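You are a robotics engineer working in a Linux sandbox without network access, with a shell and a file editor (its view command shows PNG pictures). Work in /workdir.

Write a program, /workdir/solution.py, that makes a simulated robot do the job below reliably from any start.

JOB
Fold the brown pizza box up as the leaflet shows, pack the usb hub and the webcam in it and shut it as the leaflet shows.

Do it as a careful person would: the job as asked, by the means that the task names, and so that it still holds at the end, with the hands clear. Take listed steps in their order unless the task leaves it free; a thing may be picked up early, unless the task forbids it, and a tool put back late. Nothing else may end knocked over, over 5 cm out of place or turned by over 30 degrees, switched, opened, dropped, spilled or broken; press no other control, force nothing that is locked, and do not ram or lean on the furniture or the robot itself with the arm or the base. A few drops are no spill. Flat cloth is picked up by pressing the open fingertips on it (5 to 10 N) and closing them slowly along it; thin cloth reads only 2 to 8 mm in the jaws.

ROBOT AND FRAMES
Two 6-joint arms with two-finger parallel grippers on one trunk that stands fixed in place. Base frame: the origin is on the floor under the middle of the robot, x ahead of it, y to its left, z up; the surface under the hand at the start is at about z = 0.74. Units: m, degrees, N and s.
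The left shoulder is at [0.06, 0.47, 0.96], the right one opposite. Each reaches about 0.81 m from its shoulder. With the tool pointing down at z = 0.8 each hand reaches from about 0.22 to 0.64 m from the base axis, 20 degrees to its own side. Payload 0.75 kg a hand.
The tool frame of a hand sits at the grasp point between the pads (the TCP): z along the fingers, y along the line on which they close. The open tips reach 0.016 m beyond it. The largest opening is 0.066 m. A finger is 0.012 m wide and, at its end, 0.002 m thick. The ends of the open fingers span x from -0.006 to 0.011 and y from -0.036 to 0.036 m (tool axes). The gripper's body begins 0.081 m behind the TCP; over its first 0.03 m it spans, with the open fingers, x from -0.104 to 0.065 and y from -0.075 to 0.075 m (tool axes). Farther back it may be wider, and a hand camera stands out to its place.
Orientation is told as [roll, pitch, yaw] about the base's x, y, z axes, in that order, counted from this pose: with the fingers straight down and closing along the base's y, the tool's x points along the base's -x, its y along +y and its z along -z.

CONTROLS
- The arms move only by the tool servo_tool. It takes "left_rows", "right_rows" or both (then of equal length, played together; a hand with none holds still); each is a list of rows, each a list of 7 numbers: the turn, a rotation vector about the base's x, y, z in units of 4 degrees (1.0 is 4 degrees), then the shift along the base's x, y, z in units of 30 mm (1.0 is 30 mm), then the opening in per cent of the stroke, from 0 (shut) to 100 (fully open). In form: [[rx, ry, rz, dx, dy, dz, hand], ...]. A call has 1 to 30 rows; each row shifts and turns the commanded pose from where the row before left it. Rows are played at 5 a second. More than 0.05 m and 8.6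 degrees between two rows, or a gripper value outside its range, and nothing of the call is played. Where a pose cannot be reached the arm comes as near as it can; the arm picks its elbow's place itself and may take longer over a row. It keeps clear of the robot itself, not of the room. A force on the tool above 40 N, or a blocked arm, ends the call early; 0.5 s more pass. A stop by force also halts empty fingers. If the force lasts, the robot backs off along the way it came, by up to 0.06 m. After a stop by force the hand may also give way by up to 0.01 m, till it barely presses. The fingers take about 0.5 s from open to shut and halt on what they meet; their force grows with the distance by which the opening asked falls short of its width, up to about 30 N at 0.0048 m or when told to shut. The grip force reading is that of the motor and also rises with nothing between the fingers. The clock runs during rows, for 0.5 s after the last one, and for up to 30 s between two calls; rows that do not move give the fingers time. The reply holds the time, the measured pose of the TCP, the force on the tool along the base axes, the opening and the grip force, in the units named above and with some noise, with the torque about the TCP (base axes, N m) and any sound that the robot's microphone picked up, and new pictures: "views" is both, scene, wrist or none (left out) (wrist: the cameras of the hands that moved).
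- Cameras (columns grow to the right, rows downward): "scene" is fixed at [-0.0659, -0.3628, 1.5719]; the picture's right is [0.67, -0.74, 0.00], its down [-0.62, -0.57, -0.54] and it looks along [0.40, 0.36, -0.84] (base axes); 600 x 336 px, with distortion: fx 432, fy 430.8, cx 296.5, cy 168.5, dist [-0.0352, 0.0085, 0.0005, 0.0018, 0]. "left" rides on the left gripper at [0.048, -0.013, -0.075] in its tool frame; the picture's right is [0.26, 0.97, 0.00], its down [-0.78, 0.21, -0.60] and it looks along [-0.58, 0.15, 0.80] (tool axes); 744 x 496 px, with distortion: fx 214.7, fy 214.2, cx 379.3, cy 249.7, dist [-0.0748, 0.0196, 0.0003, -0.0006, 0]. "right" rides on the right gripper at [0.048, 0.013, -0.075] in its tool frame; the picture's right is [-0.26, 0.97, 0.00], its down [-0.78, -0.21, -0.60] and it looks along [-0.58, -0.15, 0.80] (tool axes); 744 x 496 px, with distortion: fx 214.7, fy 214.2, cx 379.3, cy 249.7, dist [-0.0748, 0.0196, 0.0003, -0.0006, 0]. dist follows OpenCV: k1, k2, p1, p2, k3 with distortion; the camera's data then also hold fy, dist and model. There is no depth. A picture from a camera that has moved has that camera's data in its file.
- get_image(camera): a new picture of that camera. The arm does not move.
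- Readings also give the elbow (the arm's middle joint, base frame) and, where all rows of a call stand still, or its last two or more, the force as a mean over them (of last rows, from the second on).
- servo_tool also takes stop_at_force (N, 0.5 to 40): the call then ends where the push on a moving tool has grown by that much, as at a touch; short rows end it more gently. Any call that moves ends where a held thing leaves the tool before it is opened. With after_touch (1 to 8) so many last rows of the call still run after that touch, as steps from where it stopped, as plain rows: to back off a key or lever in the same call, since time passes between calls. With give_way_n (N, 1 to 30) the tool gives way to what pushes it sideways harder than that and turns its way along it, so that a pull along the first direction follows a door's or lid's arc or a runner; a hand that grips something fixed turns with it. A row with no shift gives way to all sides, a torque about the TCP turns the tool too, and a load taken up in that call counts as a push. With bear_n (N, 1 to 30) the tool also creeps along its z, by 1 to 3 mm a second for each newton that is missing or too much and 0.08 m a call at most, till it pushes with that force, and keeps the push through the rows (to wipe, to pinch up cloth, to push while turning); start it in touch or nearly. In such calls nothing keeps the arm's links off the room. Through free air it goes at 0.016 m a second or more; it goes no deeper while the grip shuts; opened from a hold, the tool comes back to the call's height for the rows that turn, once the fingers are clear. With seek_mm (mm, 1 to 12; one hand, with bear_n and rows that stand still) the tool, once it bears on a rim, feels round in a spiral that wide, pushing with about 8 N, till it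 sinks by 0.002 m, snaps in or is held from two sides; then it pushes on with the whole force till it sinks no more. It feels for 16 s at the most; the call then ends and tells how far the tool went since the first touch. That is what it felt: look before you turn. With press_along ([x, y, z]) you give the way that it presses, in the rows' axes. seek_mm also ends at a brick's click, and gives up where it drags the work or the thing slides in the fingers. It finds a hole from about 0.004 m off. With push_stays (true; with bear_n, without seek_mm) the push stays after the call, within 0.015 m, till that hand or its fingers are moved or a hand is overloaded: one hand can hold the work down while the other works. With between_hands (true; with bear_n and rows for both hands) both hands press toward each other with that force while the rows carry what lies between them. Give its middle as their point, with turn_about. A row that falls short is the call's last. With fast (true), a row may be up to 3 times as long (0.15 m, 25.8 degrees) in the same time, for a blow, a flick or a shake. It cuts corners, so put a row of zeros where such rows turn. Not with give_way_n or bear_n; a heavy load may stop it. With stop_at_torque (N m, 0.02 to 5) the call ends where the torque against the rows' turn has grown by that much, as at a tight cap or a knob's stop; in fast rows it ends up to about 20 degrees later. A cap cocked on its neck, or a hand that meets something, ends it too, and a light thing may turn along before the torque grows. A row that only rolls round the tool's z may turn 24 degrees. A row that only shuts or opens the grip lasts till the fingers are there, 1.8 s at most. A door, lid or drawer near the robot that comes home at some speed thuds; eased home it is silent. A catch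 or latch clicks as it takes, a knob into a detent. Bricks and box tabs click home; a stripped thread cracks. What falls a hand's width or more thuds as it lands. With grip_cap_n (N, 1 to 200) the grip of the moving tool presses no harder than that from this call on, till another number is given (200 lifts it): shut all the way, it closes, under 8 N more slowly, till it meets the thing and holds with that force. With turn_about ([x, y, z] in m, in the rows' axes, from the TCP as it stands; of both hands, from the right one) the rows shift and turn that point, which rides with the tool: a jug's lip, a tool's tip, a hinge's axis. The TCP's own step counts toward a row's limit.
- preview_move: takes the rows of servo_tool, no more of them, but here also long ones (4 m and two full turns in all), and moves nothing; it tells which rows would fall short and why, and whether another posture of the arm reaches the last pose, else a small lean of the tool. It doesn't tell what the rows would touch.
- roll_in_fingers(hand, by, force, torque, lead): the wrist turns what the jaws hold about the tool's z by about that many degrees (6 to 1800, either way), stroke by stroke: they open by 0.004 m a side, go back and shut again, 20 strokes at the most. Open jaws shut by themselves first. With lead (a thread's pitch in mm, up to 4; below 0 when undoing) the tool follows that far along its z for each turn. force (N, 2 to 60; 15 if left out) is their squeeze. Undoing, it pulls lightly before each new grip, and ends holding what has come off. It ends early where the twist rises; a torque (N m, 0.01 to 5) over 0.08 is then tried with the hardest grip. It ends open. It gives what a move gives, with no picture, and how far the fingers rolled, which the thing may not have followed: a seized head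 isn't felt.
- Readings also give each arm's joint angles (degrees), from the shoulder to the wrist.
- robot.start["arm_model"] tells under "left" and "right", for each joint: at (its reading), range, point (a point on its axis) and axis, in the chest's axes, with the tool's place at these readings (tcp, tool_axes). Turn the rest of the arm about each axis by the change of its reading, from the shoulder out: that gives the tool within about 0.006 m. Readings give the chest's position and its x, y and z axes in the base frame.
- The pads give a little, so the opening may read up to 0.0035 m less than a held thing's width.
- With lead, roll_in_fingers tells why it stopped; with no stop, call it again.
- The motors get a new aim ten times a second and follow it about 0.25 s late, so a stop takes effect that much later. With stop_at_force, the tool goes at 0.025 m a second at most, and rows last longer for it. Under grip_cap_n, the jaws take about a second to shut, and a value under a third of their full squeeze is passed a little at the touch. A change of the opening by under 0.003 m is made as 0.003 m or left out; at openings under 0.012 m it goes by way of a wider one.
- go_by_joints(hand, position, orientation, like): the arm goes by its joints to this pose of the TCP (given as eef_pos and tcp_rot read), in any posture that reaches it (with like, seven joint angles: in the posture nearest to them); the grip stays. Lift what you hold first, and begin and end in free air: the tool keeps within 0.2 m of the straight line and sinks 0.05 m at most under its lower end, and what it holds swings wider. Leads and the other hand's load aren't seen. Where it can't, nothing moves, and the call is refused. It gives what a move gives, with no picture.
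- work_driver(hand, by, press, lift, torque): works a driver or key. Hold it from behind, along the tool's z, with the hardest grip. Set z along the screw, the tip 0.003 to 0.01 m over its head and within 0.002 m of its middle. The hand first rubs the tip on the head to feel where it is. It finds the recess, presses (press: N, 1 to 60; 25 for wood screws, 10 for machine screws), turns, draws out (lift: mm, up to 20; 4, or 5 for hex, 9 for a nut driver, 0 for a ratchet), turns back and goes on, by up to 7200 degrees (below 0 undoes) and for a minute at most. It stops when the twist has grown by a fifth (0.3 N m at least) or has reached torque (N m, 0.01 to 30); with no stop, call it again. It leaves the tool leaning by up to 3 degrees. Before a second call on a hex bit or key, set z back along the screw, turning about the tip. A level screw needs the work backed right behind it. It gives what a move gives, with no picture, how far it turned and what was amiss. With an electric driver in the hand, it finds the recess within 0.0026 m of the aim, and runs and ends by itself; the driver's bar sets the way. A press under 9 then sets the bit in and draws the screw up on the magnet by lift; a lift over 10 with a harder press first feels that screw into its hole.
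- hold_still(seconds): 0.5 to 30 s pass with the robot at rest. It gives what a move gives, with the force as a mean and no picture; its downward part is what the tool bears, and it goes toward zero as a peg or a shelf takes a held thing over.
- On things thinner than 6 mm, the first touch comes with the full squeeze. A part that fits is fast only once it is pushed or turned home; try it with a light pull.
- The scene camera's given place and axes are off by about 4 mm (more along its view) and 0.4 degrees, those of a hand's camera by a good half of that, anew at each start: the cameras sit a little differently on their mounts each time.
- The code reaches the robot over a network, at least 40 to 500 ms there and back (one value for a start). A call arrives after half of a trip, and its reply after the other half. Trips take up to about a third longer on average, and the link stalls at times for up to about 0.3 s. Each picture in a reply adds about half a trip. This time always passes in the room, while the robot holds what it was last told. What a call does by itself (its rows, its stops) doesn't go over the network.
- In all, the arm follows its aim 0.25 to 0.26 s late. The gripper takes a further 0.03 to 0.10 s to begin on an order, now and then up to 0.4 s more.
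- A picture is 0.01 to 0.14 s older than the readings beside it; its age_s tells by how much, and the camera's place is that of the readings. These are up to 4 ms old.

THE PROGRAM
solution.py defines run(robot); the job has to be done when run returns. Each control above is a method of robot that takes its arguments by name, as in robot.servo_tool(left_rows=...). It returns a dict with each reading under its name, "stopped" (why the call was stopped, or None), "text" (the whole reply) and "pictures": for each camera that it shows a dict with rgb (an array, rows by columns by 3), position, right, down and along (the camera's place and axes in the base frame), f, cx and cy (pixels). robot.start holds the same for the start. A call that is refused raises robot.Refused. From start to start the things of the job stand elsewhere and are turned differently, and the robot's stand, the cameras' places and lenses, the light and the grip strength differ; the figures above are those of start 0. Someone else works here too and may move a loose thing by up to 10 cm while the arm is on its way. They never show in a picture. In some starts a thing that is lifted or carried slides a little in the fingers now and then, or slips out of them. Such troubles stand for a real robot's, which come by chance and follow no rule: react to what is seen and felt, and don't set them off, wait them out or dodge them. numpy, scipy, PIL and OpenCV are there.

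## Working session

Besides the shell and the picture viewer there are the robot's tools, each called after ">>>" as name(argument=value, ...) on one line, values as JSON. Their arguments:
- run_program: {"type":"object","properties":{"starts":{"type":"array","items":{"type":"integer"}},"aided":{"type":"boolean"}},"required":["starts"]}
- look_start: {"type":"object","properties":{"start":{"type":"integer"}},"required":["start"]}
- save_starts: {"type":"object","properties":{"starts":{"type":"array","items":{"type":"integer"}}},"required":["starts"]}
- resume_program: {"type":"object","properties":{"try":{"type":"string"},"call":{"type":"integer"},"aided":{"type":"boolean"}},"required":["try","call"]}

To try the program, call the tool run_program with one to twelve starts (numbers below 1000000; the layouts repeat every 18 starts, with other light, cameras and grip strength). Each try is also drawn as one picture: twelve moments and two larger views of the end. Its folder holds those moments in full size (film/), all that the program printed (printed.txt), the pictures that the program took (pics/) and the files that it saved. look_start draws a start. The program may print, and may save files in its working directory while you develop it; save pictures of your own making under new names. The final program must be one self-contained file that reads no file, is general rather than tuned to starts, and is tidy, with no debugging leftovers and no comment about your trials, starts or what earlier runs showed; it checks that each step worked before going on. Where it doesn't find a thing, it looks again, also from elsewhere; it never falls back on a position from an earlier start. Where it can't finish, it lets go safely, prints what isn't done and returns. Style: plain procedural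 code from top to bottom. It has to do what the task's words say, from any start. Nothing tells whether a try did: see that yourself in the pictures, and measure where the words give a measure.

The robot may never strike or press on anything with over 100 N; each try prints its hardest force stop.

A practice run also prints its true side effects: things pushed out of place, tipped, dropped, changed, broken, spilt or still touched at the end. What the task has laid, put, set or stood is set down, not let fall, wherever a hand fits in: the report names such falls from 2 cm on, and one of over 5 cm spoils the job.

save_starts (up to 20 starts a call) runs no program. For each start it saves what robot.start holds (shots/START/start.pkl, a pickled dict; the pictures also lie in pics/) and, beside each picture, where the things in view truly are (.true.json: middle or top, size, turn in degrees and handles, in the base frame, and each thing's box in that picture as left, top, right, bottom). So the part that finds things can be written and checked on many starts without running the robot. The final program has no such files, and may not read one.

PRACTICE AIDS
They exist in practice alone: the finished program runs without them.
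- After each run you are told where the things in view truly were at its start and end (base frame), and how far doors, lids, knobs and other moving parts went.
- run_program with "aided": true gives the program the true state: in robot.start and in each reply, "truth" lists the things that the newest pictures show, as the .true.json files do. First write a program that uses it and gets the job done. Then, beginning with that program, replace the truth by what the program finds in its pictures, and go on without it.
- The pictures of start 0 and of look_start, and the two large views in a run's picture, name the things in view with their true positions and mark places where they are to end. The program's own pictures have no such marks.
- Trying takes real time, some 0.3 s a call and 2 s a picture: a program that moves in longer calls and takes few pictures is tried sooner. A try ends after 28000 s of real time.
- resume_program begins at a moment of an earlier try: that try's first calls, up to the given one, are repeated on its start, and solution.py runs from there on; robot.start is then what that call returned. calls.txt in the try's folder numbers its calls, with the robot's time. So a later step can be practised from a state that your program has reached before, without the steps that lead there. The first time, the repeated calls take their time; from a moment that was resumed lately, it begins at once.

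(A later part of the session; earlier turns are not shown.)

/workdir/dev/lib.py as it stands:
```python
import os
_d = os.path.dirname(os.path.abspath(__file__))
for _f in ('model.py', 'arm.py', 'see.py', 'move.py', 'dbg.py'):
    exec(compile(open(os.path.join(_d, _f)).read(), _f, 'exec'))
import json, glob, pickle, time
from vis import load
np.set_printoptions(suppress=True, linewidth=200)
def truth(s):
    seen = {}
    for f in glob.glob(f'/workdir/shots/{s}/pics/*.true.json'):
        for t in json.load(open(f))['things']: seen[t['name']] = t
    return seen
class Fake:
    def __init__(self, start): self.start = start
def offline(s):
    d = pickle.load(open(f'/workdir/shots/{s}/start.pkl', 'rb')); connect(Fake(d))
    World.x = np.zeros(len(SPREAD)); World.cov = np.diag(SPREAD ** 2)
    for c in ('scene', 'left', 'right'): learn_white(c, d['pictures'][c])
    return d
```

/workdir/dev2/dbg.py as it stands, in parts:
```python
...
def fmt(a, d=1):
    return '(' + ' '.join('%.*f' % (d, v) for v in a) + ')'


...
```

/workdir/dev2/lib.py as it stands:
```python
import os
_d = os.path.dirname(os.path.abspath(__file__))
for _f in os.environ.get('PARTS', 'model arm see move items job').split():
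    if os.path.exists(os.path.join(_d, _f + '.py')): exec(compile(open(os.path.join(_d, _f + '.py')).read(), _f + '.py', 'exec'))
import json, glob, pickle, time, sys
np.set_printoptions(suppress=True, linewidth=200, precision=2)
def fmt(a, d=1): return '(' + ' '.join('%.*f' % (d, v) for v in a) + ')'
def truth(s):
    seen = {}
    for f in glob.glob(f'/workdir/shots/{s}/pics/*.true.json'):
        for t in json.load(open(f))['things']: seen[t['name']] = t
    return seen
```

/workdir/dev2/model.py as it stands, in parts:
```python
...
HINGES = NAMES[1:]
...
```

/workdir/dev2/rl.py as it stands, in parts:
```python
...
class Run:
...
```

>>> run_program(starts=[3,9,7,5], aided=true)

```text
start 3: the program ran to its end; ended at 829 s after 234 calls; force stops 0; side effects: none; picture: runs/067_start3/film.png
truly, at the start (base frame, m): brown pizza box middle [0.389, 0.125, 0.741], turned -10.0 degrees; usb hub middle [0.444, -0.16, 0.748], turned 149.0 degrees; brown pizza box inside top [0.39, 0.126, 0.743], turned -10.0 degrees; webcam middle [0.245, -0.113, 0.749], turned 78.0 degrees; brown pizza box back wall middle [0.409, 0.23, 0.741], turned to -0.0 degrees (shut 90.0, open 0.0); brown pizza box left back ear middle [0.303, 0.249, 0.741], turned to 0.0 degrees (shut 90.0, open 0.0); brown pizza box left side middle [0.284, 0.144, 0.741], turned to -0.0 degrees (shut 90.0, open 0.0); brown pizza box inner wall middle [0.36, -0.037, 0.741], turned to -0.0 degrees (shut 90.0, open 0.0); brown pizza box left lid wing middle [0.332, 0.351, 0.741], turned to 0.0 degrees (shut 90.0, open 0.0); brown pizza box lid middle [0.427, 0.331, 0.741], turned to 0.0 degrees (shut 90.0, open 0.0); brown pizza box wall top middle [0.365, -0.009, 0.741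], turned to -0.0 degrees (shut 90.0, open 0.0); brown pizza box left front ear middle [0.265, 0.038, 0.741], turned to -0.0 degrees (shut 90.0, open 0.0); brown pizza box right back ear middle [0.514, 0.211, 0.741], turned to 0.0 degrees (shut 90.0, open 0.0); brown pizza box front wall middle [0.37, 0.019, 0.741], turned to -0.0 degrees (shut 90.0, open 0.0); brown pizza box right side middle [0.495, 0.105, 0.741], turned to -0.0 degrees (shut 90.0, open 0.0); brown pizza box right lid wing middle [0.523, 0.316, 0.741], turned to 0.0 degrees (shut 90.0, open 0.0)
truly, at the end (base frame, m): brown pizza box inside top [0.359, 0.051, 0.743], turned -1.0 degrees; memory module middle [0.338, -0.298, 0.769], turned -90.0 degrees; wireless card middle [0.275, -0.32, 0.77], turned -90.0 degrees; memory module middle [0.338, -0.342, 0.769], turned -90.0 degrees; hard disk middle [0.455, -0.298, 0.789], turned -90.0 degrees; hard disk middle [0.455, -0.342, 0.789], turned -90.0 degrees; slotted holder middle [0.387, -0.32, 0.754], turned -90.0 degrees; brown pizza box wall top middle [0.357, -0.029, 0.793], turned to 81.0 degrees (shut 90.0, open 0.0); brown pizza box front wall middle [0.357, -0.033, 0.767], turned to 89.5 degrees (shut 90.0, open 0.0); brown pizza box left front ear middle [0.305, -0.028, 0.767], turned to 89.6 degrees (shut 90.0, open 0.0); heat sink middle [0.267, -0.44, 0.753], turned -90.0 degrees; brown pizza box inner wall middle [0.357, -0.026, 0.768], turned to 98.1 degrees (shut 90.0, open 0.0); brown pizza box lid flap middle [0.357, -0.021, 0.772], turned to 87.3 degrees (shut 90.0, open 0.0); brown pizza box lid middle [0.359, 0.056, 0.793], turned to 92.4 degrees (shut 90.0, open 0.0); cooling fan middle [0.265, -0.512, 0.746], turned -90.0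 degrees; brown pizza box left lid wing middle [0.282, 0.054, 0.773], turned to 91.7 degrees (shut 90.0, open 0.0)
truly, parts that move: brown pizza box back wall turns from 90 (shut) to 0 (open) degrees: -0 at the start, -0.1 to 90.5 on the way, 87.5 at the end; brown pizza box left back ear turns from 90 (shut) to 0 (open) degrees: 0 at the start, -40.7 to 161 on the way, 89.4 at the end; brown pizza box left side turns from 90 (shut) to 0 (open) degrees: -0 at the start, -0 to 149.8 on the way, 89.7 at the end; brown pizza box inner wall turns from 90 (shut) to 0 (open) degrees: -0 at the start, -0 to 101.4 on the way, 98.1 at the end; brown pizza box left lid wing turns from 90 (shut) to 0 (open) degrees: 0 at the start, 0 to 154 on the way, 91.7 at the end; brown pizza box lid turns from 90 (shut) to 0 (open) degrees: 0 at the start, -0.5 to 92.4 on the way, 92.4 at the end; brown pizza box wall top turns from 90 (shut) to 0 (open) degrees: -0 at the start, -0.1 to 97.2 on the way, 81 at the end; brown pizza box left front ear turns from 90 (shut) to 0 (open) degrees: -0 at the start, -40.8 to 157.5 on the way, 89.6 at the end
0 survey #0-4 
1 make_room #4-25 
 ! #50 L17 sides/stand_up/overbend_side fear+ -0 TRUE -15~; bear+ 0 TRUE -15~
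 ! #72 L26 sides/stand_up/overbend_side fear- -0 TRUE -20~; bear- -0 TRUE -20~
 ! #72 L27 sides/stand_up/overbend_side fear- -10 TRUE -20
2 raise_sid #25-73 side+ 89/87 side- 89/89 pries 2
3 tuck_fron #73-86 fear+ 85/84 fear- 86/86
 ! #103 L40 fold_front/raise_front inner 4 TRUE 10
 ! #112 L43 fold_front/start_fold inner 2 TRUE 9
 ! #123 L45 fold_front/roll_front front 99 TRUE 90; top 87 TRUE 78; inner 109 TRUE 101
4 fold_fron #86-124 front 99/90 inner 109/101 pries 3
5 tuck_back #124-140 bear+ 87/89 bear- 87/88
6 raise_lid #140-153 back 35/35 lid 1/-0 pries 1
 ! #165 webcam scene (520 -112 -7) TRUE (517 -110 749 -180 0)
7 pack #153-173 
 ? #176 L68 fold_wings_and_flap/stand_lid/tip_lid/aim_at l share 0.15/46
 ? #177 L70 fold_wings_and_flap/stand_lid/tip_lid/aim_at ls share 0.75/261 searched
 ! #199 L79 ld_wings_and_flap/pinch_over wing- 83 TRUE 92
8 fold_wing #173-216 back 29/28 lid 29/29 wing+ 93/92 wing- 93/92 flap 58/61
 ! #222 L89 shut_lid/tuck_flap flap 61 TRUE 56
9 shut_lid #216-233 back 86/88 lid 90/92 flap 90/87
The box is folded, packed and shut.
cpu 120 of 149

start 9: the program ran to its end; ended at 360 s after 111 calls; force stops 1, the hardest at 40 N; side effects: kit is still touched; kit inner is still touched; picture: runs/067_start9/film.png
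truly, at the start (base frame, m): brown pizza box middle [0.425, 0.123, 0.741], turned 15.0 degrees; usb hub middle [0.604, -0.237, 0.748], turned -11.0 degrees; brown pizza box inside top [0.425, 0.125, 0.743], turned 15.0 degrees; webcam middle [0.383, -0.26, 0.749], turned 84.0 degrees; memory module middle [0.438, -0.348, 0.769], turned -90.0 degrees; wireless card middle [0.375, -0.37, 0.77], turned -90.0 degrees; brown pizza box left side middle [0.322, 0.095, 0.741], turned to -0.0 degrees (shut 90.0, open 0.0); memory module middle [0.438, -0.392, 0.769], turned -90.0 degrees; brown pizza box left back ear middle [0.294, 0.198, 0.741], turned to 0.0 degrees (shut 90.0, open 0.0); hard disk middle [0.555, -0.348, 0.789], turned -90.0 degrees; brown pizza box left front ear middle [0.35, -0.009, 0.741], turned to -0.0 degrees (shut 90.0, open 0.0); slotted holder middle [0.487, -0.37, 0.754], turned -90.0 degrees; hard disk middle [0.555, -0.392, 0.789], turned -90.0 degrees; brown pizza box inner wall middle [0.468, -0.036, 0.741], turned to -0.0 degrees (shut 90.0, open 0.0); brown pizza box back wall middle [0.397, 0.227, 0.741], turned to -0.0 degrees (shut 90.0, open 0.0); brown pizza box wall top middle [0.461, -0.008, 0.741], turned to -0.0 degrees (shut 90.0, open 0.0)
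truly, at the end (base frame, m): brown pizza box middle [0.354, 0.103, 0.741], turned 0.0 degrees; usb hub middle [0.604, -0.237, 0.748], turned -11.0 degrees; brown pizza box inside top [0.354, 0.105, 0.743], turned 0.0 degrees; webcam middle [0.383, -0.26, 0.749], turned 84.0 degrees; brown pizza box inner wall middle [0.354, 0.016, 0.791], turned to 74.4 degrees (shut 90.0, open 0.0); brown pizza box back wall middle [0.355, 0.21, 0.742], turned to 0.1 degrees (shut 90.0, open 0.0); brown pizza box wall top middle [0.354, -0.009, 0.785], turned to 47.4 degrees (shut 90.0, open 0.0); brown pizza box front wall middle [0.354, 0.006, 0.762], turned to 51.9 degrees (shut 90.0, open 0.0); brown pizza box left back ear middle [0.264, 0.209, 0.767], turned to -18.2 degrees (shut 90.0, open 0.0); brown pizza box left front ear middle [0.301, 0.03, 0.767], turned to 99.5 degrees (shut 90.0, open 0.0); brown pizza box left side middle [0.273, 0.103, 0.767], turned to 89.7 degrees (shut 90.0, open 0.0); brown pizza box right side middle [0.436, 0.103, 0.767], turned to 89.9 degrees (shut 90.0, open 0.0); brown pizza box right back ear middle [0.451, 0.205, 0.767], turned to -31.6 degrees (shut 90.0, open 0.0); brown pizza box lid middle [0.355, 0.312, 0.742], turned to -0.1 degrees (shut 90.0, open 0.0); brown pizza box left lid wing middle [0.258, 0.316, 0.742], turned to 0.3 degrees (shut 90.0, open 0.0); brown pizza box right lid wing middle [0.452, 0.315, 0.742], turned to 0.4 degrees (shut 90.0, open 0.0)
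truly, parts that move: brown pizza box left side turns from 90 (shut) to 0 (open) degrees: -0 at the start, -0 to 148.9 on the way, 89.7 at the end; brown pizza box left back ear turns from 90 (shut) to 0 (open) degrees: 0 at the start, -37.4 to 0.1 on the way, -18.2 at the end; brown pizza box left front ear turns from 90 (shut) to 0 (open) degrees: -0 at the start, -37.5 to 158.1 on the way, 99.5 at the end; brown pizza box inner wall turns from 90 (shut) to 0 (open) degrees: -0 at the start, -0 to 121.4 on the way, 74.4 at the end; brown pizza box back wall turns from 90 (shut) to 0 (open) degrees: -0 at the start, -0.1 to 0.2 on the way, 0.1 at the end; brown pizza box wall top turns from 90 (shut) to 0 (open) degrees: -0 at the start, -0.5 to 60.6 on the way, 47.4 at the end; brown pizza box front wall turns from 90 (shut) to 0 (open) degrees: -0 at the start, -0.2 to 90.5 on the way, 51.9 at the end; brown pizza box right front ear turns from 90 (shut) to 0 (open) degrees: -0 at the start, -59.9 to 156.9 on the way, 90 at the end
0 survey #0-4 
1 make_room #4-6 
 ? #19 L14 raise_sides/hold_down/aim_at r share 0.36/193
 ? #20 L16 raise_sides/hold_down/aim_at sr share 0.79/322 searched
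 ! #41 L23 sides/stand_up/overbend_side fear+ 0 TRUE -32~; bear+ 0 TRUE -32~
 ! #41 L24 sides/stand_up/overbend_side fear+ -10 TRUE -32
 ! #43 L25 raise_sides/hold_down/aim_at fear+ -10 TRUE -32~
 ! #44 L26 raise_sides/hold_down fear+ -10 TRUE -32~
 ! #45 L27 raise_sides/slide fear+ -10 TRUE -32~
 ! #46 L28 raise_sides/slide fear+ -10 TRUE -32~
 ! #48 L29 s/stand_up/start_fold/aim_at fear+ -10 TRUE -32~
 ! #54 L30 se_sides/stand_up/start_fold fear+ -10 TRUE -32~; side- 7 TRUE 0
 ! #55 L31 ise_sides/stand_up/lift_side fear+ -10 TRUE -32~
 ! #63 L32 sides/stand_up/overbend_side fear+ -10 TRUE -32~; fear- 0 TRUE -18~; bear- 0 TRUE -18~
 ! #63 L33 sides/stand_up/overbend_side fear+ -10 TRUE -32~; fear- -10 TRUE -18
2 raise_sid #6-64 side+ 92/92 side- 89/89 pries 2
 ! #66 L34 _front_ears/hold_down/aim_at fear+ -16 TRUE -32~
 ! #67 L35 tuck_front_ears/hold_down fear+ -16 TRUE -32~
 ! #68 L36 tuck_front_ears/slide fear+ -16 TRUE -32~
 ! #70 L37 k_front_ears/tuck_ear/aim_at fear+ -16 TRUE -32~
3 tuck_fron #64-77 fear+ 86/86 fear- 85/87
 ! #85 L44 fold_front/start_fold inner 0 TRUE 6
 ! #91 L45 fold_front/start_fold inner 3 TRUE 10
 ! #108 L48 fold_front/roll_front top 49 TRUE 32; inner 53 TRUE 68
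!! #111 stop fold_front/roll_front: stopped in row 21 (right hand): the force on the tool passed its limit at 40 N (the readings are from after the stop); the commanded pose is now the measured on
!! #111 TROUBLE a move was cut short: stopped in row 21 (right hand): the force on the tool passed its limit at 40 N (the readings are from after the stop); the commanded pose is now the measured one @ persist/fold_front/roll_front/go/play
cpu 33 of 46

start 7: the program ran to its end; ended at 99 s after 35 calls; force stops 1, the hardest at 40 N; side effects: kit lid is still touched; picture: runs/067_start7/film.png
truly, at the start (base frame, m): brown pizza box middle [0.31, 0.145, 0.741], turned 29.0 degrees; usb hub middle [0.27, -0.124, 0.748], turned -162.0 degrees; brown pizza box inside top [0.309, 0.147, 0.743], turned 29.0 degrees; webcam middle [0.385, -0.093, 0.749], turned -155.0 degrees; memory module middle [0.338, -0.298, 0.769], turned -90.0 degrees; brown pizza box right side middle [0.404, 0.197, 0.741], turned to -0.0 degrees (shut 90.0, open 0.0); brown pizza box right back ear middle [0.352, 0.291, 0.741], turned to 0.0 degrees (shut 90.0, open 0.0); brown pizza box left front ear middle [0.269, -0.001, 0.741], turned to -0.0 degrees (shut 90.0, open 0.0); brown pizza box inner wall middle [0.39, 0.001, 0.741], turned to -0.0 degrees (shut 90.0, open 0.0); hard disk middle [0.455, -0.298, 0.789], turned -90.0 degrees; brown pizza box back wall middle [0.258, 0.239, 0.741], turned to -0.0 degrees (shut 90.0, open 0.0); brown pizza box wall top middle [0.376, 0.026, 0.741], turned to -0.0 degrees (shut 90.0, open 0.0); wireless card middle [0.275, -0.32, 0.77], turned -90.0 degrees; memory module middle [0.338, -0.342, 0.769], turned -90.0 degrees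; brown pizza box front wall middle [0.362, 0.052, 0.741], turned to -0.0 degrees (shut 90.0, open 0.0); slotted holder middle [0.387, -0.32, 0.754], turned -90.0 degrees
truly, at the end (base frame, m): brown pizza box middle [0.353, 0.09, 0.742], turned 24.0 degrees; usb hub middle [0.521, -0.138, 0.748], turned -1.0 degrees; brown pizza box inside top [0.352, 0.092, 0.743], turned 24.0 degrees; webcam middle [0.298, -0.17, 0.749], turned 179.0 degrees; brown pizza box front wall middle [0.396, -0.008, 0.742], turned to 0.1 degrees (shut 90.0, open 0.0); brown pizza box lid middle [0.268, 0.282, 0.741], turned to 0.1 degrees (shut 90.0, open 0.0); brown pizza box right lid wing middle [0.355, 0.324, 0.742], turned to 0.6 degrees (shut 90.0, open 0.0); brown pizza box wall top middle [0.408, -0.034, 0.742], turned to 0.0 degrees (shut 90.0, open 0.0); brown pizza box back wall middle [0.309, 0.188, 0.741], turned to -0.1 degrees (shut 90.0, open 0.0); brown pizza box right back ear middle [0.407, 0.231, 0.742], turned to 0.0 degrees (shut 90.0, open 0.0); brown pizza box inner wall middle [0.419, -0.06, 0.742], turned to 0.0 degrees (shut 90.0, open 0.0); brown pizza box right front ear middle [0.494, 0.035, 0.742], turned to 0.1 degrees (shut 90.0, open 0.0); brown pizza box left front ear middle [0.298, -0.051, 0.742], turned to 0.0 degrees (shut 90.0, open 0.0); brown pizza box right side middle [0.451, 0.134, 0.742], turned to 0.2 degrees (shut 90.0, open 0.0); brown pizza box left side middle [0.255, 0.047, 0.742], turned to 0.0 degrees (shut 90.0, open 0.0); brown pizza box lid flap middle [0.229, 0.371, 0.742], turned to 0.5 degrees (shut 90.0, open 0.0)
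truly, parts that move: brown pizza box right side turns from 90 (shut) to 0 (open) degrees: -0 at the start, -0 to 0.2 on the way, 0.2 at the end; brown pizza box right back ear turns from 90 (shut) to 0 (open) degrees: 0 at the start, 0 to 0 on the way, 0 at the end; brown pizza box left front ear turns from 90 (shut) to 0 (open) degrees: -0 at the start, -0 to -0 on the way, 0 at the end; brown pizza box inner wall turns from 90 (shut) to 0 (open) degrees: -0 at the start, -0 to -0 on the way, 0 at the end; brown pizza box back wall turns from 90 (shut) to 0 (open) degrees: -0 at the start, -0.2 to -0 on the way, -0.1 at the end; brown pizza box wall top turns from 90 (shut) to 0 (open) degrees: -0 at the start, -0 to -0 on the way, 0 at the end; brown pizza box front wall turns from 90 (shut) to 0 (open) degrees: -0 at the start, -0 to 0.1 on the way, 0.1 at the end; brown pizza box right lid wing turns from 90 (shut) to 0 (open) degrees: 0 at the start, 0 to 0.6 on the way, 0.6 at the end
0 survey #0-4 
1 make_room #4-28 
!! #35 stop raise_sides/place_blank: stopped in row 4 (left hand): the force on the tool passed its limit at 40 N (the readings are from after the stop); the commanded pose is now the measured one
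!! #35 TROUBLE a move was cut short: stopped in row 4 (left hand): the force on the tool passed its limit at 40 N (the readings are from after the stop); the commanded pose is now the measured one @ persist/raise_sides/place_blank/go_both/play
cpu 2 of 14

start 5: the program ran to its end; ended at 631 s after 211 calls; force stops 0; side effects: kit roll is still touched; picture: runs/067_start5/film.png
truly, at the start (base frame, m): brown pizza box middle [0.435, 0.238, 0.741], turned -20.0 degrees; usb hub middle [0.498, -0.037, 0.748], turned -140.0 degrees; brown pizza box inside top [0.436, 0.24, 0.743], turned -20.0 degrees; webcam middle [0.294, -0.046, 0.749], turned -152.0 degrees; brown pizza box inner wall middle [0.38, 0.083, 0.741], turned to -0.0 degrees (shut 90.0, open 0.0); brown pizza box wall top middle [0.389, 0.11, 0.741], turned to -0.0 degrees (shut 90.0, open 0.0); brown pizza box front wall middle [0.399, 0.137, 0.741], turned to -0.0 degrees (shut 90.0, open 0.0); brown pizza box right front ear middle [0.5, 0.101, 0.741], turned to -0.0 degrees (shut 90.0, open 0.0); brown pizza box left front ear middle [0.298, 0.173, 0.741], turned to -0.0 degrees (shut 90.0, open 0.0); memory module middle [0.388, -0.248, 0.769], turned -90.0 degrees; brown pizza box left back ear middle [0.371, 0.375, 0.741], turned to 0.0 degrees (shut 90.0, open 0.0); wireless card middle [0.325, -0.27, 0.77], turned -90.0 degrees; brown pizza box left side middle [0.334, 0.274, 0.741], turned to -0.0 degrees (shut 90.0, open 0.0); brown pizza box back wall middle [0.471, 0.339, 0.741], turned to -0.0 degrees (shut 90.0, open 0.0); hard disk middle [0.505, -0.248, 0.789], turned -90.0 degrees; memory module middle [0.388, -0.292, 0.769], turned -90.0 degrees
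truly, at the end (base frame, m): brown pizza box middle [0.355, 0.049, 0.741], turned 0.0 degrees; usb hub middle [0.408, -0.179, 0.748], turned 179.0 degrees; brown pizza box inside top [0.355, 0.05, 0.743], turned 0.0 degrees; webcam middle [0.517, -0.129, 0.749], turned -177.0 degrees; brown pizza box wall top middle [0.356, -0.03, 0.793], turned to 81.3 degrees (shut 90.0, open 0.0); brown pizza box inner wall middle [0.356, -0.026, 0.768], turned to 97.8 degrees (shut 90.0, open 0.0); brown pizza box front wall middle [0.356, -0.033, 0.767], turned to 89.8 degrees (shut 90.0, open 0.0); brown pizza box lid flap middle [0.354, 0.35, 0.768], turned to 32.5 degrees (shut 90.0, open 0.0); brown pizza box lid middle [0.354, 0.258, 0.748], turned to 4.7 degrees (shut 90.0, open 0.0); brown pizza box left side middle [0.274, 0.048, 0.767], turned to 89.5 degrees (shut 90.0, open 0.0); brown pizza box right side middle [0.437, 0.049, 0.767], turned to 88.8 degrees (shut 90.0, open 0.0); brown pizza box right lid wing middle [0.451, 0.261, 0.749], turned to 0.2 degrees (shut 90.0, open 0.0); brown pizza box left lid wing middle [0.258, 0.261, 0.749], turned to 0.3 degrees (shut 90.0, open 0.0); brown pizza box left back ear middle [0.302, 0.128, 0.767], turned to 87.7 degrees (shut 90.0, open 0.0); brown pizza box right back ear middle [0.408, 0.128, 0.768], turned to 88.8 degrees (shut 90.0, open 0.0); brown pizza box back wall middle [0.355, 0.156, 0.742], turned to 0.2 degrees (shut 90.0, open 0.0)
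truly, parts that move: brown pizza box inner wall turns from 90 (shut) to 0 (open) degrees: -0 at the start, -0 to 110.1 on the way, 97.8 at the end; brown pizza box wall top turns from 90 (shut) to 0 (open) degrees: -0 at the start, -0.1 to 97.4 on the way, 81.3 at the end; brown pizza box front wall turns from 90 (shut) to 0 (open) degrees: -0 at the start, -0.3 to 90.5 on the way, 89.8 at the end; brown pizza box right front ear turns from 90 (shut) to 0 (open) degrees: -0 at the start, -26.3 to 156.1 on the way, 89.8 at the end; brown pizza box left front ear turns from 90 (shut) to 0 (open) degrees: -0 at the start, -37.4 to 158.3 on the way, 89.6 at the end; brown pizza box left back ear turns from 90 (shut) to 0 (open) degrees: 0 at the start, -37.4 to 159 on the way, 87.7 at the end; brown pizza box left side turns from 90 (shut) to 0 (open) degrees: -0 at the start, -0 to 148.9 on the way, 89.5 at the end; brown pizza box back wall turns from 90 (shut) to 0 (open) degrees: -0 at the start, -0.3 to 0.3 on the way, 0.2 at the end
0 survey #0-4 
1 make_room #4-29 
 ! #82 L33 sides/stand_up/overbend_side fear- 0 TRUE -19~; bear- -0 TRUE -18~
 ! #82 L34 sides/stand_up/overbend_side fear- -10 TRUE -19
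2 raise_sid #29-83 side+ 87/86 side- 89/89 pries 2
 ! #89 L38 k_front_ears/tuck_ear/aim_at side+ 86 TRUE 74~
 ! #89 L39 tuck_front_ears/tuck_ear fear+ -18 TRUE -12
3 tuck_fron #83-96 fear+ 87/86 fear- 87/87
 ! #121 L48 fold_front/roll_front front 98 TRUE 90; inner 108 TRUE 99
4 fold_fron #96-122 front 98/90 inner 108/99 pries 2
5 tuck_back #122-138 bear+ 87/89 bear- 86/88
 ! #150 L63 raise_lid back 11 TRUE 0; lid 2 TRUE 16
 ! #151 L64 raise_lid/start_fold/aim_at lid 2 TRUE 16~
 ! #157 L65 raise_lid/start_fold flap -9 TRUE 16
 ! #163 L66 raise_lid/start_fold flap -7 TRUE 18
 ! #169 L67 raise_lid/start_fold flap -7 TRUE 20
 ! #175 L68 raise_lid/start_fold flap -7 TRUE 23
 ! #181 L69 raise_lid/start_fold flap -7 TRUE 25
 ! #187 L70 raise_lid/start_fold flap -7 TRUE 27
 ! #193 L71 raise_lid/start_fold flap -7 TRUE 28
 ! #199 L72 raise_lid/start_fold flap -4 TRUE 30
 ! #205 L73 raise_lid/start_fold flap -7 TRUE 32; box (363 40 -0) TRUE (355 49 741 0 0)
 ! #211 L74 raise_lid/start_fold flap -7 TRUE 32; box (363 40 -0) TRUE (355 49 741 0 0)
!! #211 TROUBLE the edge of the flap panel does not come off the table @ persist/raise_lid/start_fold
cpu 51 of 75
```

```bash
cd /workdir/dev2; python3 rl.py 067_start7 30 35 | cut -c1-250; python3 rl.py 067_start9 77 111 | grep -v "/pry" | cut -c1-190;  python3 rl.py 067_start3 97 124 | grep -v "/pry" | cut -c1-190
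```

```text
#30 lace_blank/hold_down 83 l tip(42 173 4) off(-3 3 -1) rot(-0.1 0.4 0.5) F(-1 11 32)/(0 0 -12) w53.6 
   L10 l 0.84/101 box(310 145 29)(311 144 29 0) 
#31 es/place_blank/slide 86 l tip(66 105 4) off(-1 -0 -1) rot(-0.2 0.2 1.0) F(-4 12 23)/(2 -5 -5) w53.4 
   L11 l 0.83/102 box(349 93 25)(351 92 25 0) 
#32 es/place_blank/slide 89 l tip(43 173 4) off(0 -1 -1) rot(-0.2 -0.0 0.5) F(-2 7 29)/(0 0 -11) w53.6 
#33 ank/hold_down/aim_at 94 r tip(-2 -96 62) off(-2 -4 -6) rot(-0.0 2.2 0.3) F(-12 -5 1)/(0 0 0) w54.2 
   L12 r 0.93/138 box(349 94 25)(352 91 25 0) 
#34 lace_blank/hold_down 96 r tip(-0 -64 5) off(-0 -1 1) rot(-0.2 -0.1 0.1) F(-1 -1 20)/(0 0 -12) w53.8 
   L13 r 0.67/117 box(350 93 25)(352 91 25 0) 
#35 se_sides/place_blank 99 l tip(46 173 5) off(-68 32 -0) rot(0.1 0.6 26.3) F(1 -1 6)/(5 -2 -5) w53.6 r tip(-1 -64 9) off(31 -13 5) rot(-0.5 -1.1 25.3) F(-11 -5 3)/(0 0 -14) w54.2 stopped in row 4 (left hand): the force on the tool passed i
#77 _front_ears/tuck_ear 252 r tip(-71 -53 65) off(-2 -3 -5) rot(-0.5 0.1 -0.1) F(0 2 -5)/(0 0 0) w50.0 
   L42 r 0.59/102 box(351 92 -2)(355 94 -1 0) side- 86/87 fear- 85/87
#78 uck_front_ears/slide 256 l tip(-21 65 7) off(-1 1 3) rot(0.5 -0.5 -0.0) F(6 -7 11)/(0 0 -15) w53.6 
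#79 nt/start_fold/aim_at 259 r tip(5 -168 73) off(5 -0 2) rot(-0.5 -2.7 -1.3) F(0 1 -5)/(0 0 0) w66.0 
   L43 r 0.95/43 box(351 94 -1)(355 96 -1 0) 
   L44 r 0.95/41 box(350 94 -1)(354 97 -1 0) inner 0/6
   L45 r 0.88/41 box(350 95 -1)(354 97 -1 0) inner 3/10
   L46 r 1.00/41 box(350 96 -2)(353 97 -1 0) inner 11/10
#98 ld_front/raise_front 314 r tip(12 -183 42) off(2 4 2) rot(0.3 0.0 0.1) F(6 6 -4)/(0 0 0) w46.0 
#99 ld_front/raise_front 320 r tip(13 -49 103) off(3 -6 -4) rot(-0.6 -0.0 -0.4) F(-6 -9 1)/(0 0 0) w46.0 
#100 ld_front/raise_front 324 r tip(10 -161 112) off(0 -0 0) rot(-0.0 0.0 -0.3) F(6 5 -3)/(0 0 0) w46.0 
   L47 r 0.91/131 box(349 95 -1)(353 98 -1 0) front 43/43 top 4/1 inner 10/13
#101 old_front/roll_front 327 r tip(11 -192 109) off(1 -1 2) rot(0.3 -0.4 0.2) F(6 6 -3)/(0 0 0) w0.0 
#102 old_front/roll_front 334 r tip(9 -67 31) off(-1 -6 -9) rot(-0.9 0.4 -0.8) F(-5 -7 5)/(0 0 -4) w55.6 
#103 old_front/roll_front 336 r tip(7 -69 18) off(-3 -5 -8) rot(-0.9 -0.1 -0.4) F(-5 -9 4)/(0 0 -3) w43.2 
#104 old_front/roll_front 337 r tip(6 -72 14) off(-4 -0 -1) rot(-0.3 -0.2 0.2) F(4 9 0)/(0 0 -1) w26.0 
#105 old_front/roll_front 339 r tip(6 -77 12) off(-4 1 1) rot(-0.4 -0.6 0.2) F(6 14 1)/(0 0 0) w8.0 
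#106 old_front/roll_front 341 r tip(6 -77 12) off(-4 1 1) rot(-0.0 -0.7 0.3) F(3 22 4)/(0 -10 0) w8.8 
#107 old_front/roll_front 342 r tip(6 -79 11) off(-4 -1 -0) rot(0.1 -0.9 0.2) F(-1 16 9)/(0 -10 -10) w8.8 
#108 oll_front/leave_wall 345 r tip(7 -83 82) off(-3 -5 -9) rot(-1.2 0.0 -0.2) F(2 2 -4)/(0 0 0) w33.2 
   L48 r 0.69/62 box(349 95 -2)(352 96 -1 0) front 49/52 top 49/32 inner 53/68
#109 uck_front_ears/slide 352 l tip(-21 66 7) off(-1 1 3) rot(0.6 -0.4 -0.2) F(7 -6 9)/(0 0 -15) w54.0 
#110 old_front/roll_front 355 r tip(15 -117 108) off(5 8 7) rot(1.1 -0.1 -0.0) F(6 8 -3)/(0 0 0) w0.0 
#111 old_front/roll_front 360 r tip(17 -65 64) off(7 -4 24) rot(2.9 0.4 -1.5) F(2 2 3)/(0 0 -4) w56.0 stopped in row 21 (right hand): the force on the tool passed
   L39 r 1.00/41 box(348 98 -2)(343 101 -2 0) inner 3/8
#101 ld_front/raise_front 303 r tip(11 -189 42) off(1 3 2) rot(0.9 0.2 0.1) F(6 5 -5)/(0 0 0) w46.0 
#102 ld_front/raise_front 309 r tip(9 -56 113) off(-1 -2 -3) rot(-0.6 -0.3 -0.7) F(-6 -9 1)/(0 0 0) w46.0 
#103 ld_front/raise_front 313 r tip(10 -171 116) off(-0 0 1) rot(-0.4 0.1 -0.3) F(5 6 -4)/(0 0 0) w46.0 
   L40 r 0.90/106 box(348 99 -2)(342 102 -2 0) front 1/0 top 6/1 inner 4/10
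#104 uck_front_ears/slide 318 l tip(-9 57 7) off(1 4 2) rot(0.1 -0.0 0.3) F(-9 6 18)/(4 -2 -10) w54.2 
   L41 l 0.73/63 box(358 93 -2)(352 97 -2 0) top 6/1 inner 4/10
#105 uck_front_ears/slide 319 l tip(-21 64 8) off(-1 1 3) rot(0.2 -0.0 -0.4) F(3 -6 15)/(0 0 -16) w54.2 
#106 nt/start_fold/aim_at 321 r tip(-1 -170 71) off(-1 -3 -0) rot(-0.2 -0.5 -0.1) F(-5 -7 1)/(0 0 0) w65.9 
   L42 r 0.98/40 box(356 95 -2)(351 98 -2 0) top 6/1 inner 4/10
   L43 r 1.00/40 box(355 96 -2)(350 98 -2 0) top 6/0 inner 2/9
#113 ld_front/raise_front 340 r tip(11 -184 40) off(1 5 -0) rot(0.9 0.4 0.2) F(7 6 -5)/(0 0 0) w46.0 
#114 ld_front/raise_front 346 r tip(11 -51 109) off(1 -4 -2) rot(-0.5 -0.6 -0.9) F(-5 -10 1)/(0 0 0) w46.2 
#115 ld_front/raise_front 350 r tip(11 -166 115) off(1 -1 2) rot(-0.3 -0.3 -0.4) F(6 7 -4)/(0 0 0) w46.0 
   L44 r 0.94/103 box(355 96 -2)(350 99 -2 0) front 41/42 top 3/1 inner 10/11
#116 old_front/roll_front 354 r tip(12 -194 107) off(2 0 2) rot(-0.1 -0.0 0.2) F(6 6 -3)/(0 0 0) w0.0 
#117 old_front/roll_front 360 r tip(8 -66 31) off(-2 -4 -9) rot(-0.2 0.6 -0.5) F(-4 -9 5)/(0 0 -4) w57.5 
#118 old_front/roll_front 362 r tip(5 -66 20) off(-5 -2 -6) rot(0.2 0.1 -0.0) F(-6 -9 5)/(0 0 -3) w43.0 
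#119 old_front/roll_front 364 r tip(4 -71 14) off(-6 1 -2) rot(0.7 -0.1 0.8) F(7 15 2)/(0 0 -1) w23.9 
#120 old_front/roll_front 365 r tip(4 -73 14) off(-6 5 3) rot(1.3 -0.3 0.8) F(6 13 3)/(0 0 0) w17.6 
#121 old_front/roll_front 367 r tip(4 -74 14) off(-6 4 3) rot(1.4 -0.3 0.8) F(-1 14 1)/(0 -10 0) w18.1 
#122 old_front/roll_front 369 r tip(4 -74 14) off(-6 4 3) rot(1.4 -0.4 0.7) F(1 18 14)/(0 -10 -10) w17.8 
#123 oll_front/leave_wall 371 r tip(8 -81 78) off(-2 -3 -13) rot(-0.5 0.3 0.6) F(1 1 -4)/(0 0 0) w32.8 
   L45 r 0.65/46 box(355 96 -2)(350 99 -2 0) front 99/90 top 87/78 inner 109/101 fear+ 83/90
#124 fold_front/withdraw 380 l tip(-17 126 84) off(1 -0 5) rot(-0.0 -0.3 -0.2) F(5 -3 -6)/(0 0 0) w54.0 
```

```bash
cd /workdir/dev2; python3 rl.py 066_start0 77 85 | cut -c1-190;  python3 rl.py 067_start5 110 122 | cut -c1-190; grep -c -i click ../runs/06[67]*/calls.txt; python3 - <<'E'
from rl import *
for n in ('066_start0','067_start3','067_start5','067_start9'):
    R=Run(n)
    print(n,[(e['call'],e['where'][-10:],[l for l in e['reply']['text'].split('\n') if 'click' in l or 'thud' in l]) for e in R.log if e['kind']=='move' and ('click' in e['reply']['text'] or 'thud' in e['reply']['text'])])
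print(R.log[-1]['reply'].keys())
E
python3 rl.py 067_start9 L 44 45 46 48
```

```text
#77 old_front/roll_front 264 r tip(11 -193 106) off(1 3 3) rot(0.4 0.3 0.1) F(6 6 -3)/(0 0 0) w0.0 
#78 old_front/roll_front 270 r tip(10 -68 35) off(-0 -7 -6) rot(-0.4 0.3 -0.4) F(-4 -6 4)/(0 0 -4) w56.8 
#79 old_front/roll_front 272 r tip(9 -67 24) off(-1 -3 -3) rot(-0.5 -0.1 0.0) F(-4 -8 5)/(0 0 -3) w43.5 
#80 old_front/roll_front 274 r tip(7 -72 16) off(-3 1 1) rot(0.1 -0.0 0.4) F(8 13 1)/(0 0 -1) w25.5 
#81 old_front/roll_front 276 r tip(6 -75 16) off(-4 3 5) rot(0.5 -0.3 0.6) F(4 8 4)/(0 0 0) w13.9 
#82 old_front/roll_front 277 r tip(7 -78 14) off(-3 0 3) rot(0.3 -0.5 0.8) F(-0 16 1)/(-0 -10 0) w9.0 
#83 old_front/roll_front 279 r tip(8 -78 13) off(-2 -0 2) rot(0.2 -0.6 0.7) F(-2 13 11)/(-0 -10 -10) w9.0 heard: click, click 
#84 oll_front/leave_wall 282 r tip(9 -83 83) off(-1 -5 -8) rot(-0.8 0.2 0.5) F(0 3 -5)/(0 0 0) w33.3 
   L39 r 0.87/69 box(351 97 -2)(346 101 -2 0) front 87/90 top 82/80 inner 98/99
#85 fold_front/withdraw 290 l tip(-17 123 83) off(0 -3 4) rot(-0.0 -0.1 0.4) F(6 -2 -5)/(0 0 0) w60.0 
#110 front/start_fold/pry 341 r tip(1 -164 53) off(1 0 -2) rot(-0.1 -0.0 0.1) F(-0 1 -5)/(0 0 0) w65.9 
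   L46 r 1.00/40 box(351 95 -2)(346 96 -1 0) inner 5/5
#111 ld_front/raise_front 343 r tip(11 -190 41) off(1 1 1) rot(0.3 -0.0 0.2) F(6 5 -4)/(0 0 0) w45.9 
#112 ld_front/raise_front 350 r tip(11 -53 110) off(1 -1 -4) rot(-0.6 0.1 -0.4) F(-6 -9 1)/(0 0 0) w46.2 
#113 ld_front/raise_front 354 r tip(10 -167 114) off(-0 2 -1) rot(0.1 0.3 -0.3) F(5 7 -3)/(0 0 0) w45.9 
   L47 r 0.89/100 box(350 95 -1)(346 97 -1 0) front 42/43 top 2/1 inner 8/7
#114 old_front/roll_front 358 r tip(10 -196 105) off(0 -1 1) rot(-0.1 -0.2 0.0) F(7 5 -3)/(0 0 0) w0.0 
#115 old_front/roll_front 365 r tip(10 -67 31) off(0 -6 -9) rot(-0.8 -0.1 -0.3) F(-4 -7 4)/(0 0 -4) w55.6 
#116 old_front/roll_front 367 r tip(9 -68 22) off(-1 -4 -5) rot(-0.3 -0.1 0.1) F(-5 -8 5)/(0 0 -3) w43.2 
#117 old_front/roll_front 369 r tip(8 -71 16) off(-2 1 0) rot(0.4 -0.5 0.5) F(7 13 1)/(0 0 -1) w25.9 
#118 old_front/roll_front 371 r tip(8 -77 16) off(-2 1 5) rot(0.3 -0.6 0.6) F(2 5 5)/(0 0 0) w8.1 
#119 old_front/roll_front 372 r tip(8 -77 15) off(-2 1 4) rot(0.5 -0.7 0.7) F(3 20 4)/(-0 -10 0) w8.9 
#120 old_front/roll_front 374 r tip(9 -78 15) off(-1 0 4) rot(0.8 -0.9 0.6) F(-2 13 12)/(-0 -10 -10) w9.2 heard: click, click 
#121 oll_front/leave_wall 377 r tip(10 -82 82) off(0 -4 -9) rot(-0.9 -0.0 0.4) F(1 3 -5)/(0 0 0) w33.2 
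   L48 r 0.70/57 box(349 94 -2)(346 97 -1 0) front 98/90 top 86/80 inner 108/99
#122 fold_front/withdraw 384 l tip(-14 126 81) off(1 0 2) rot(-0.1 -0.1 0.2) F(4 -2 -5)/(0 0 0) w53.7 
../runs/066_start0/calls.txt:0
../runs/066_start3/calls.txt:0
../runs/066_start9/calls.txt:0
../runs/067_start3/calls.txt:0
../runs/067_start5/calls.txt:0
../runs/067_start7/calls.txt:0
../runs/067_start9/calls.txt:0
066_start0 [(83, 'roll_front', ['heard: click, click'])]
067_start3 [(131, '/hold_tray', ['heard: click, click'])]
067_start5 [(120, 'roll_front', ['heard: click, click'])]
067_start9 []
dict_keys(['stopped', 'text', 'clock', 'left_eef_pos', 'left_tcp_rot', 'left_contact_force', 'left_moment', 'left_gripper_width', 'left_gripper_force', 'left_joint angles', 'left_elbow', 'right_eef_pos', 'right_tcp_rot', 'right_contact_force', 'right_moment', 'right_gripper_width', 'right_gripper_force', 'right_joint angles', 'right_elbow', "right joints allow a turn about the tool's z of", 'chest position', 'chest axes', 'stops so far', 'stopped in row 21 (right hand)'])
```

View /workdir/my/a.png

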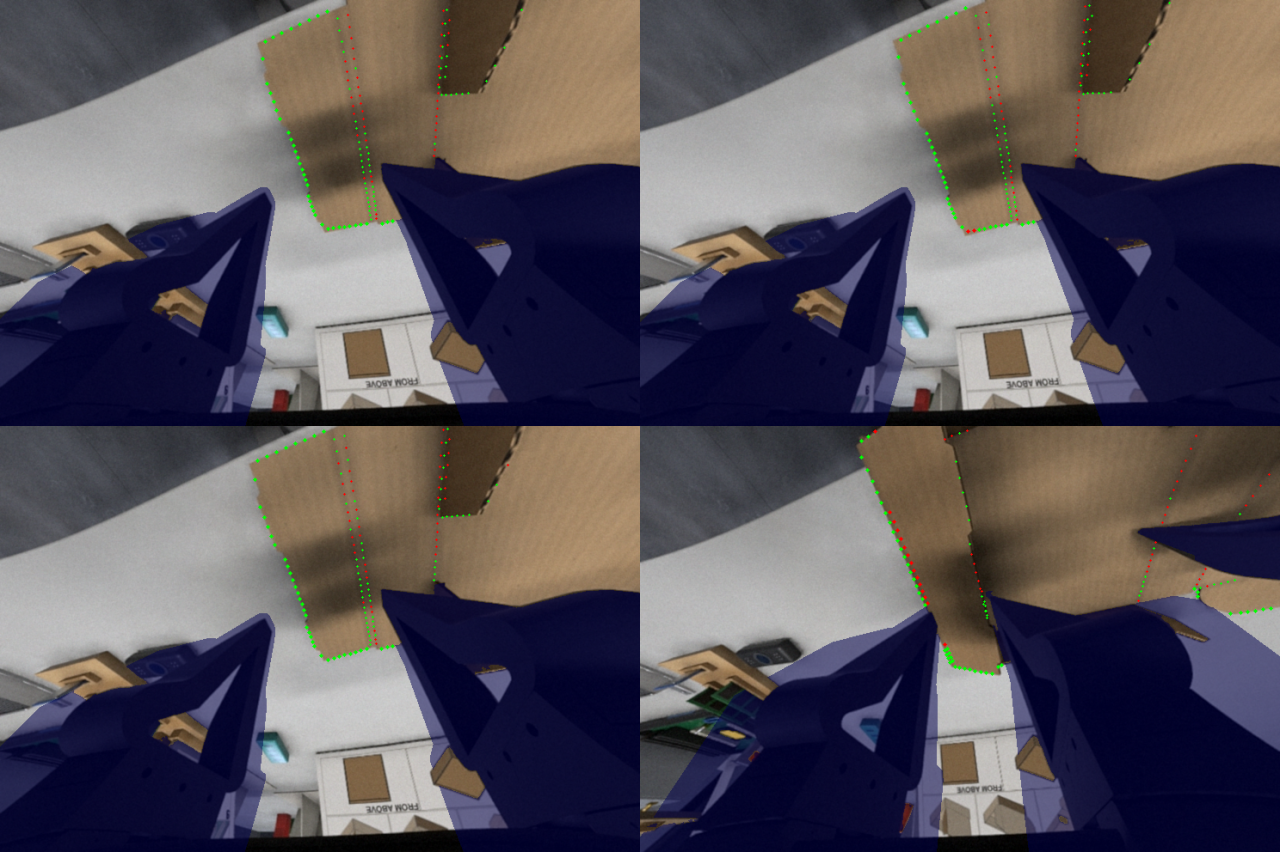

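```bash
cd /workdir/dev2; python3 rl.py 067_start5 143 150 | cut -c1-190; python3 rl.py 067_start3 146 153 | cut -c1-190;  python3 rl.py 066_start0 107 114 | cut -c1-190; python3 - <<'E'
from rl import *
for n in ('065','066_start0','067_start3','067_start5','067_start9'):
    R=Run(n); o=[]
    for i,e in enumerate(R.log):
        if e['kind']=='look' and e['where'].endswith('start_fold') and e['call']<160+1000*(n!='067_start5'):
            h=[k for k in e['args'] if k in HINGES][0]; hand=e['views'][0]['name']; ms=[m for m in R.log[:i] if m['kind']=='move'][-4:-1]
            o.append('%s %s g%.0f ->%.0f'%(h,fmt([m['reply'][hand+'_gripper_width']*1000 for m in ms]),ms[-1]['hands'][hand]['grip'],e['truth'].get(h,-99)))
    print(n,' | '.join(o))
E
```

```text
#143 e_lid/start_fold/pry 464 l tip(1 309 2) off(1 5 0) rot(0.2 0.5 0.6) F(-2 8 24)/(0 0 -11) w40.0 
#144 e_lid/start_fold/pry 467 l tip(1 306 12) off(1 7 1) rot(0.8 -0.2 1.7) F(-7 6 22)/(0 0 -11) w40.2 
#145 e_lid/start_fold/pry 470 l tip(1 311 56) off(1 1 1) rot(-0.1 -0.3 -0.1) F(1 0 -5)/(0 0 0) w65.9 
   L62 l 1.00/51 box(358 46 -0)(355 48 0 0) front 99/90 top 86/81 inner 108/98 flap 8/8
#146 raise_lid 473 l tip(1 331 40) off(1 -0 0) rot(-0.6 0.0 0.4) F(-0 -0 2)/(0 0 0) w45.9 
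#147 raise_lid 478 l tip(1 287 104) off(1 1 1) rot(0.4 -0.4 -0.0) F(1 1 -6)/(0 0 0) w46.2 
#148 raise_lid 484 l tip(2 36 233) off(2 -3 -3) rot(0.6 -0.8 0.2) F(-5 5 -0)/(0 0 0) w45.9 
#149 raise_lid 489 l tip(1 296 191) off(1 1 2) rot(0.4 -0.3 0.2) F(0 -0 -4)/(0 0 0) w45.9 
   L63 lr 0.76/417 box(360 45 0)(355 48 0 0) inner 106/98 back 11/0 lid 2/16
#146 e_lid/start_fold/pry 465 l tip(0 307 13) off(0 8 1) rot(0.6 -0.3 1.2) F(-5 6 22)/(0 0 -11) w40.3 
#147 e_lid/start_fold/pry 468 l tip(1 313 56) off(1 2 1) rot(0.1 -0.1 0.0) F(1 -1 -6)/(0 0 0) w65.5 
   L59 l 1.00/50 box(359 51 -0)(357 53 0 0) front 98/90 inner 108/98 flap 8/8 fear+ 85/90
#148 raise_lid 472 l tip(-1 331 39) off(-1 0 -1) rot(-0.1 0.5 0.0) F(0 -0 2)/(0 0 0) w45.6 
#149 raise_lid 475 l tip(1 286 104) off(1 1 1) rot(-0.1 -0.3 0.3) F(-0 1 -6)/(0 0 0) w45.6 
#150 raise_lid 482 l tip(-1 38 234) off(-1 -1 -3) rot(0.6 0.0 0.3) F(-5 5 -1)/(0 0 0) w45.6 
#151 raise_lid 487 l tip(-0 292 190) off(-0 -3 0) rot(-0.2 -0.3 0.4) F(0 -0 -5)/(0 0 0) w45.6 
   L60 lr 0.85/361 box(362 50 0)(357 53 0 0) inner 107/98 back 35/35 lid 1/-0
#153 raise_lid/withdraw 493 r tip(-3 -93 88) off(-0 1 -2) rot(-0.2 0.2 0.1) F(7 7 -5)/(0 0 0) w59.4 
#107 e_lid/start_fold/pry 374 l tip(2 304 12) off(2 4 0) rot(0.8 -1.0 0.3) F(-6 7 20)/(0 0 -12) w42.6 
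#108 e_lid/start_fold/pry 378 l tip(4 310 56) off(4 -1 1) rot(0.2 -0.6 0.3) F(1 -0 -6)/(0 0 0) w66.1 
   L53 l 1.00/50 box(357 50 0)(353 53 0 0) flap 10/9 fear+ 83/90
#109 raise_lid 381 l tip(-3 331 39) off(-3 2 -1) rot(0.2 1.8 -0.2) F(1 -0 2)/(0 0 0) w46.1 
#110 raise_lid 385 l tip(4 282 103) off(4 -1 1) rot(-0.0 -0.4 0.3) F(1 0 -7)/(0 0 0) w46.1 
#111 raise_lid 391 l tip(1 30 232) off(1 -8 -5) rot(-0.6 -0.5 0.6) F(-4 6 -1)/(0 0 0) w46.1 
#112 raise_lid 396 l tip(3 288 192) off(3 -4 2) rot(-0.8 -0.7 0.4) F(2 -2 -5)/(0 0 0) w46.1 
   L54 lr 0.88/381 box(359 50 0)(353 53 0 0) back 37/35 lid -0/1 fear+ 83/90 fear- 84/90
#114 raise_lid/withdraw 403 r tip(-3 -96 91) off(-1 -2 0) rot(-0.1 -0.4 0.4) F(6 6 -4)/(0 0 0) w59.4 
065 side+ (56.5 56.3 44.7) g45 ->6 | side- (58.3 49.9 49.0) g46 ->8
066_start0 side+ (58.9 56.3 54.8) g46 ->9 | side- (57.7 52.5 51.3) g46 ->8 | inner (54.2 51.3 50.5) g43 ->5 | flap (53.4 43.5 42.6) g40 ->9
067_start3 side+ (58.0 52.9 51.2) g47 ->8 | side- (57.8 56.9 55.2) g46 ->10 | inner (55.4 50.6 49.8) g44 ->6 | inner (54.0 50.6 49.8) g43 ->8 | inner (59.4 56.9 51.4) g47 ->9 | flap (48.1 40.7 40.3) g37 ->8
067_start5 side+ (56.7 52.1 50.5) g45 ->8 | side- (61.3 59.1 55.4) g48 ->10 | inner (59.4 59.1 47.3) g46 ->0 | inner (55.4 52.1 51.0) g44 ->5 | flap (48.6 40.0 40.2) g38 ->8 | flap (48.6 44.3 42.9) g37 ->16
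067_start9 side+ (58.0 53.6 52.4) g46 ->9 | side- (59.6 58.4 47.2) g47 ->0 | inner (56.0 50.4 49.2) g44 ->6 | inner (53.2 49.6 48.8) g42 ->10 | inner (60.0 59.6 51.2) g45 ->10
```

```bash
cd /workdir/dev2; ls ../runs/067_start5/film | tr '\n' ' '; python3 rl.py 067_start5 134 143 | cut -c1-170; python3 rl.py 067_start5 L 61 62 63
```

```text
00_0s.png 01_18s.png 02_40s.png 03_77s.png 04_104s.png 05_146s.png 06_192s.png 07_247s.png 08_310s.png 09_417s.png 10_523s.png 11_631s.png #134 k_back_ears/tuck_ear 427 l tip(70 52 65) off(1 2 -5) rot(0.5 0.2 0.2) F(1 -1 -6)/(0 0 0) w50.0 
   L57 l 0.62/152 box(360 44 0)(354 47 1 0) front 99/90 top 86/80 inner 108/99 side+ 89/89 bear+ 87/89
#135 ears/tuck_ear/aim_at 433 l tip(-76 124 78) off(1 -3 6) rot(-0.5 -0.5 0.3) F(5 -4 -2)/(0 0 0) w65.9 
   L58 l 0.95/117 box(361 44 0)(354 47 1 0) front 99/90 top 86/80 inner 108/99
   L59 l 0.95/117 box(361 44 0)(354 47 1 0) front 99/90 top 86/80 inner 108/99 bear- -19/-18
#136 k_back_ears/tuck_ear 439 l tip(-26 77 16) off(40 39 -0) rot(-0.6 -23.8 0.0) F(-4 7 2)/(0 0 0) w23.8 
#137 k_back_ears/tuck_ear 443 l tip(-63 39 15) off(2 1 -2) rot(-0.5 -0.1 0.0) F(-4 3 1)/(0 0 0) w0.0 
#138 k_back_ears/tuck_ear 450 l tip(-71 53 68) off(-2 3 -2) rot(0.7 0.4 -0.2) F(1 -1 -6)/(0 0 0) w50.0 
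   L60 l 0.88/85 box(361 44 0)(354 47 1 0) front 99/90 top 86/80 inner 108/99 side- 90/90 bear- 86/88
#139 id/start_fold/aim_at 457 l tip(1 311 74) off(1 -3 2) rot(-1.9 -1.4 0.2) F(5 -3 -4)/(0 0 0) w65.9 
   L61 l 0.98/54 box(359 45 0)(354 47 1 0) front 99/90 top 86/80 inner 108/99
#140 e_lid/start_fold/pry 459 l tip(-2 312 11) off(-2 1 -2) rot(0.2 0.3 -0.1) F(-1 1 4)/(0 0 0) w65.9 
#141 e_lid/start_fold/pry 461 l tip(-0 310 2) off(-0 -1 1) rot(-0.1 0.3 0.2) F(-3 2 26)/(0 0 -12) w65.9 
#142 e_lid/start_fold/pry 462 l tip(1 313 2) off(1 10 0) rot(0.3 0.5 0.8) F(-8 11 24)/(0 0 -11) w48.6 
#143 e_lid/start_fold/pry 464 l tip(1 309 2) off(1 5 0) rot(0.2 0.5 0.6) F(-2 8 24)/(0 0 -11) w40.0 
```

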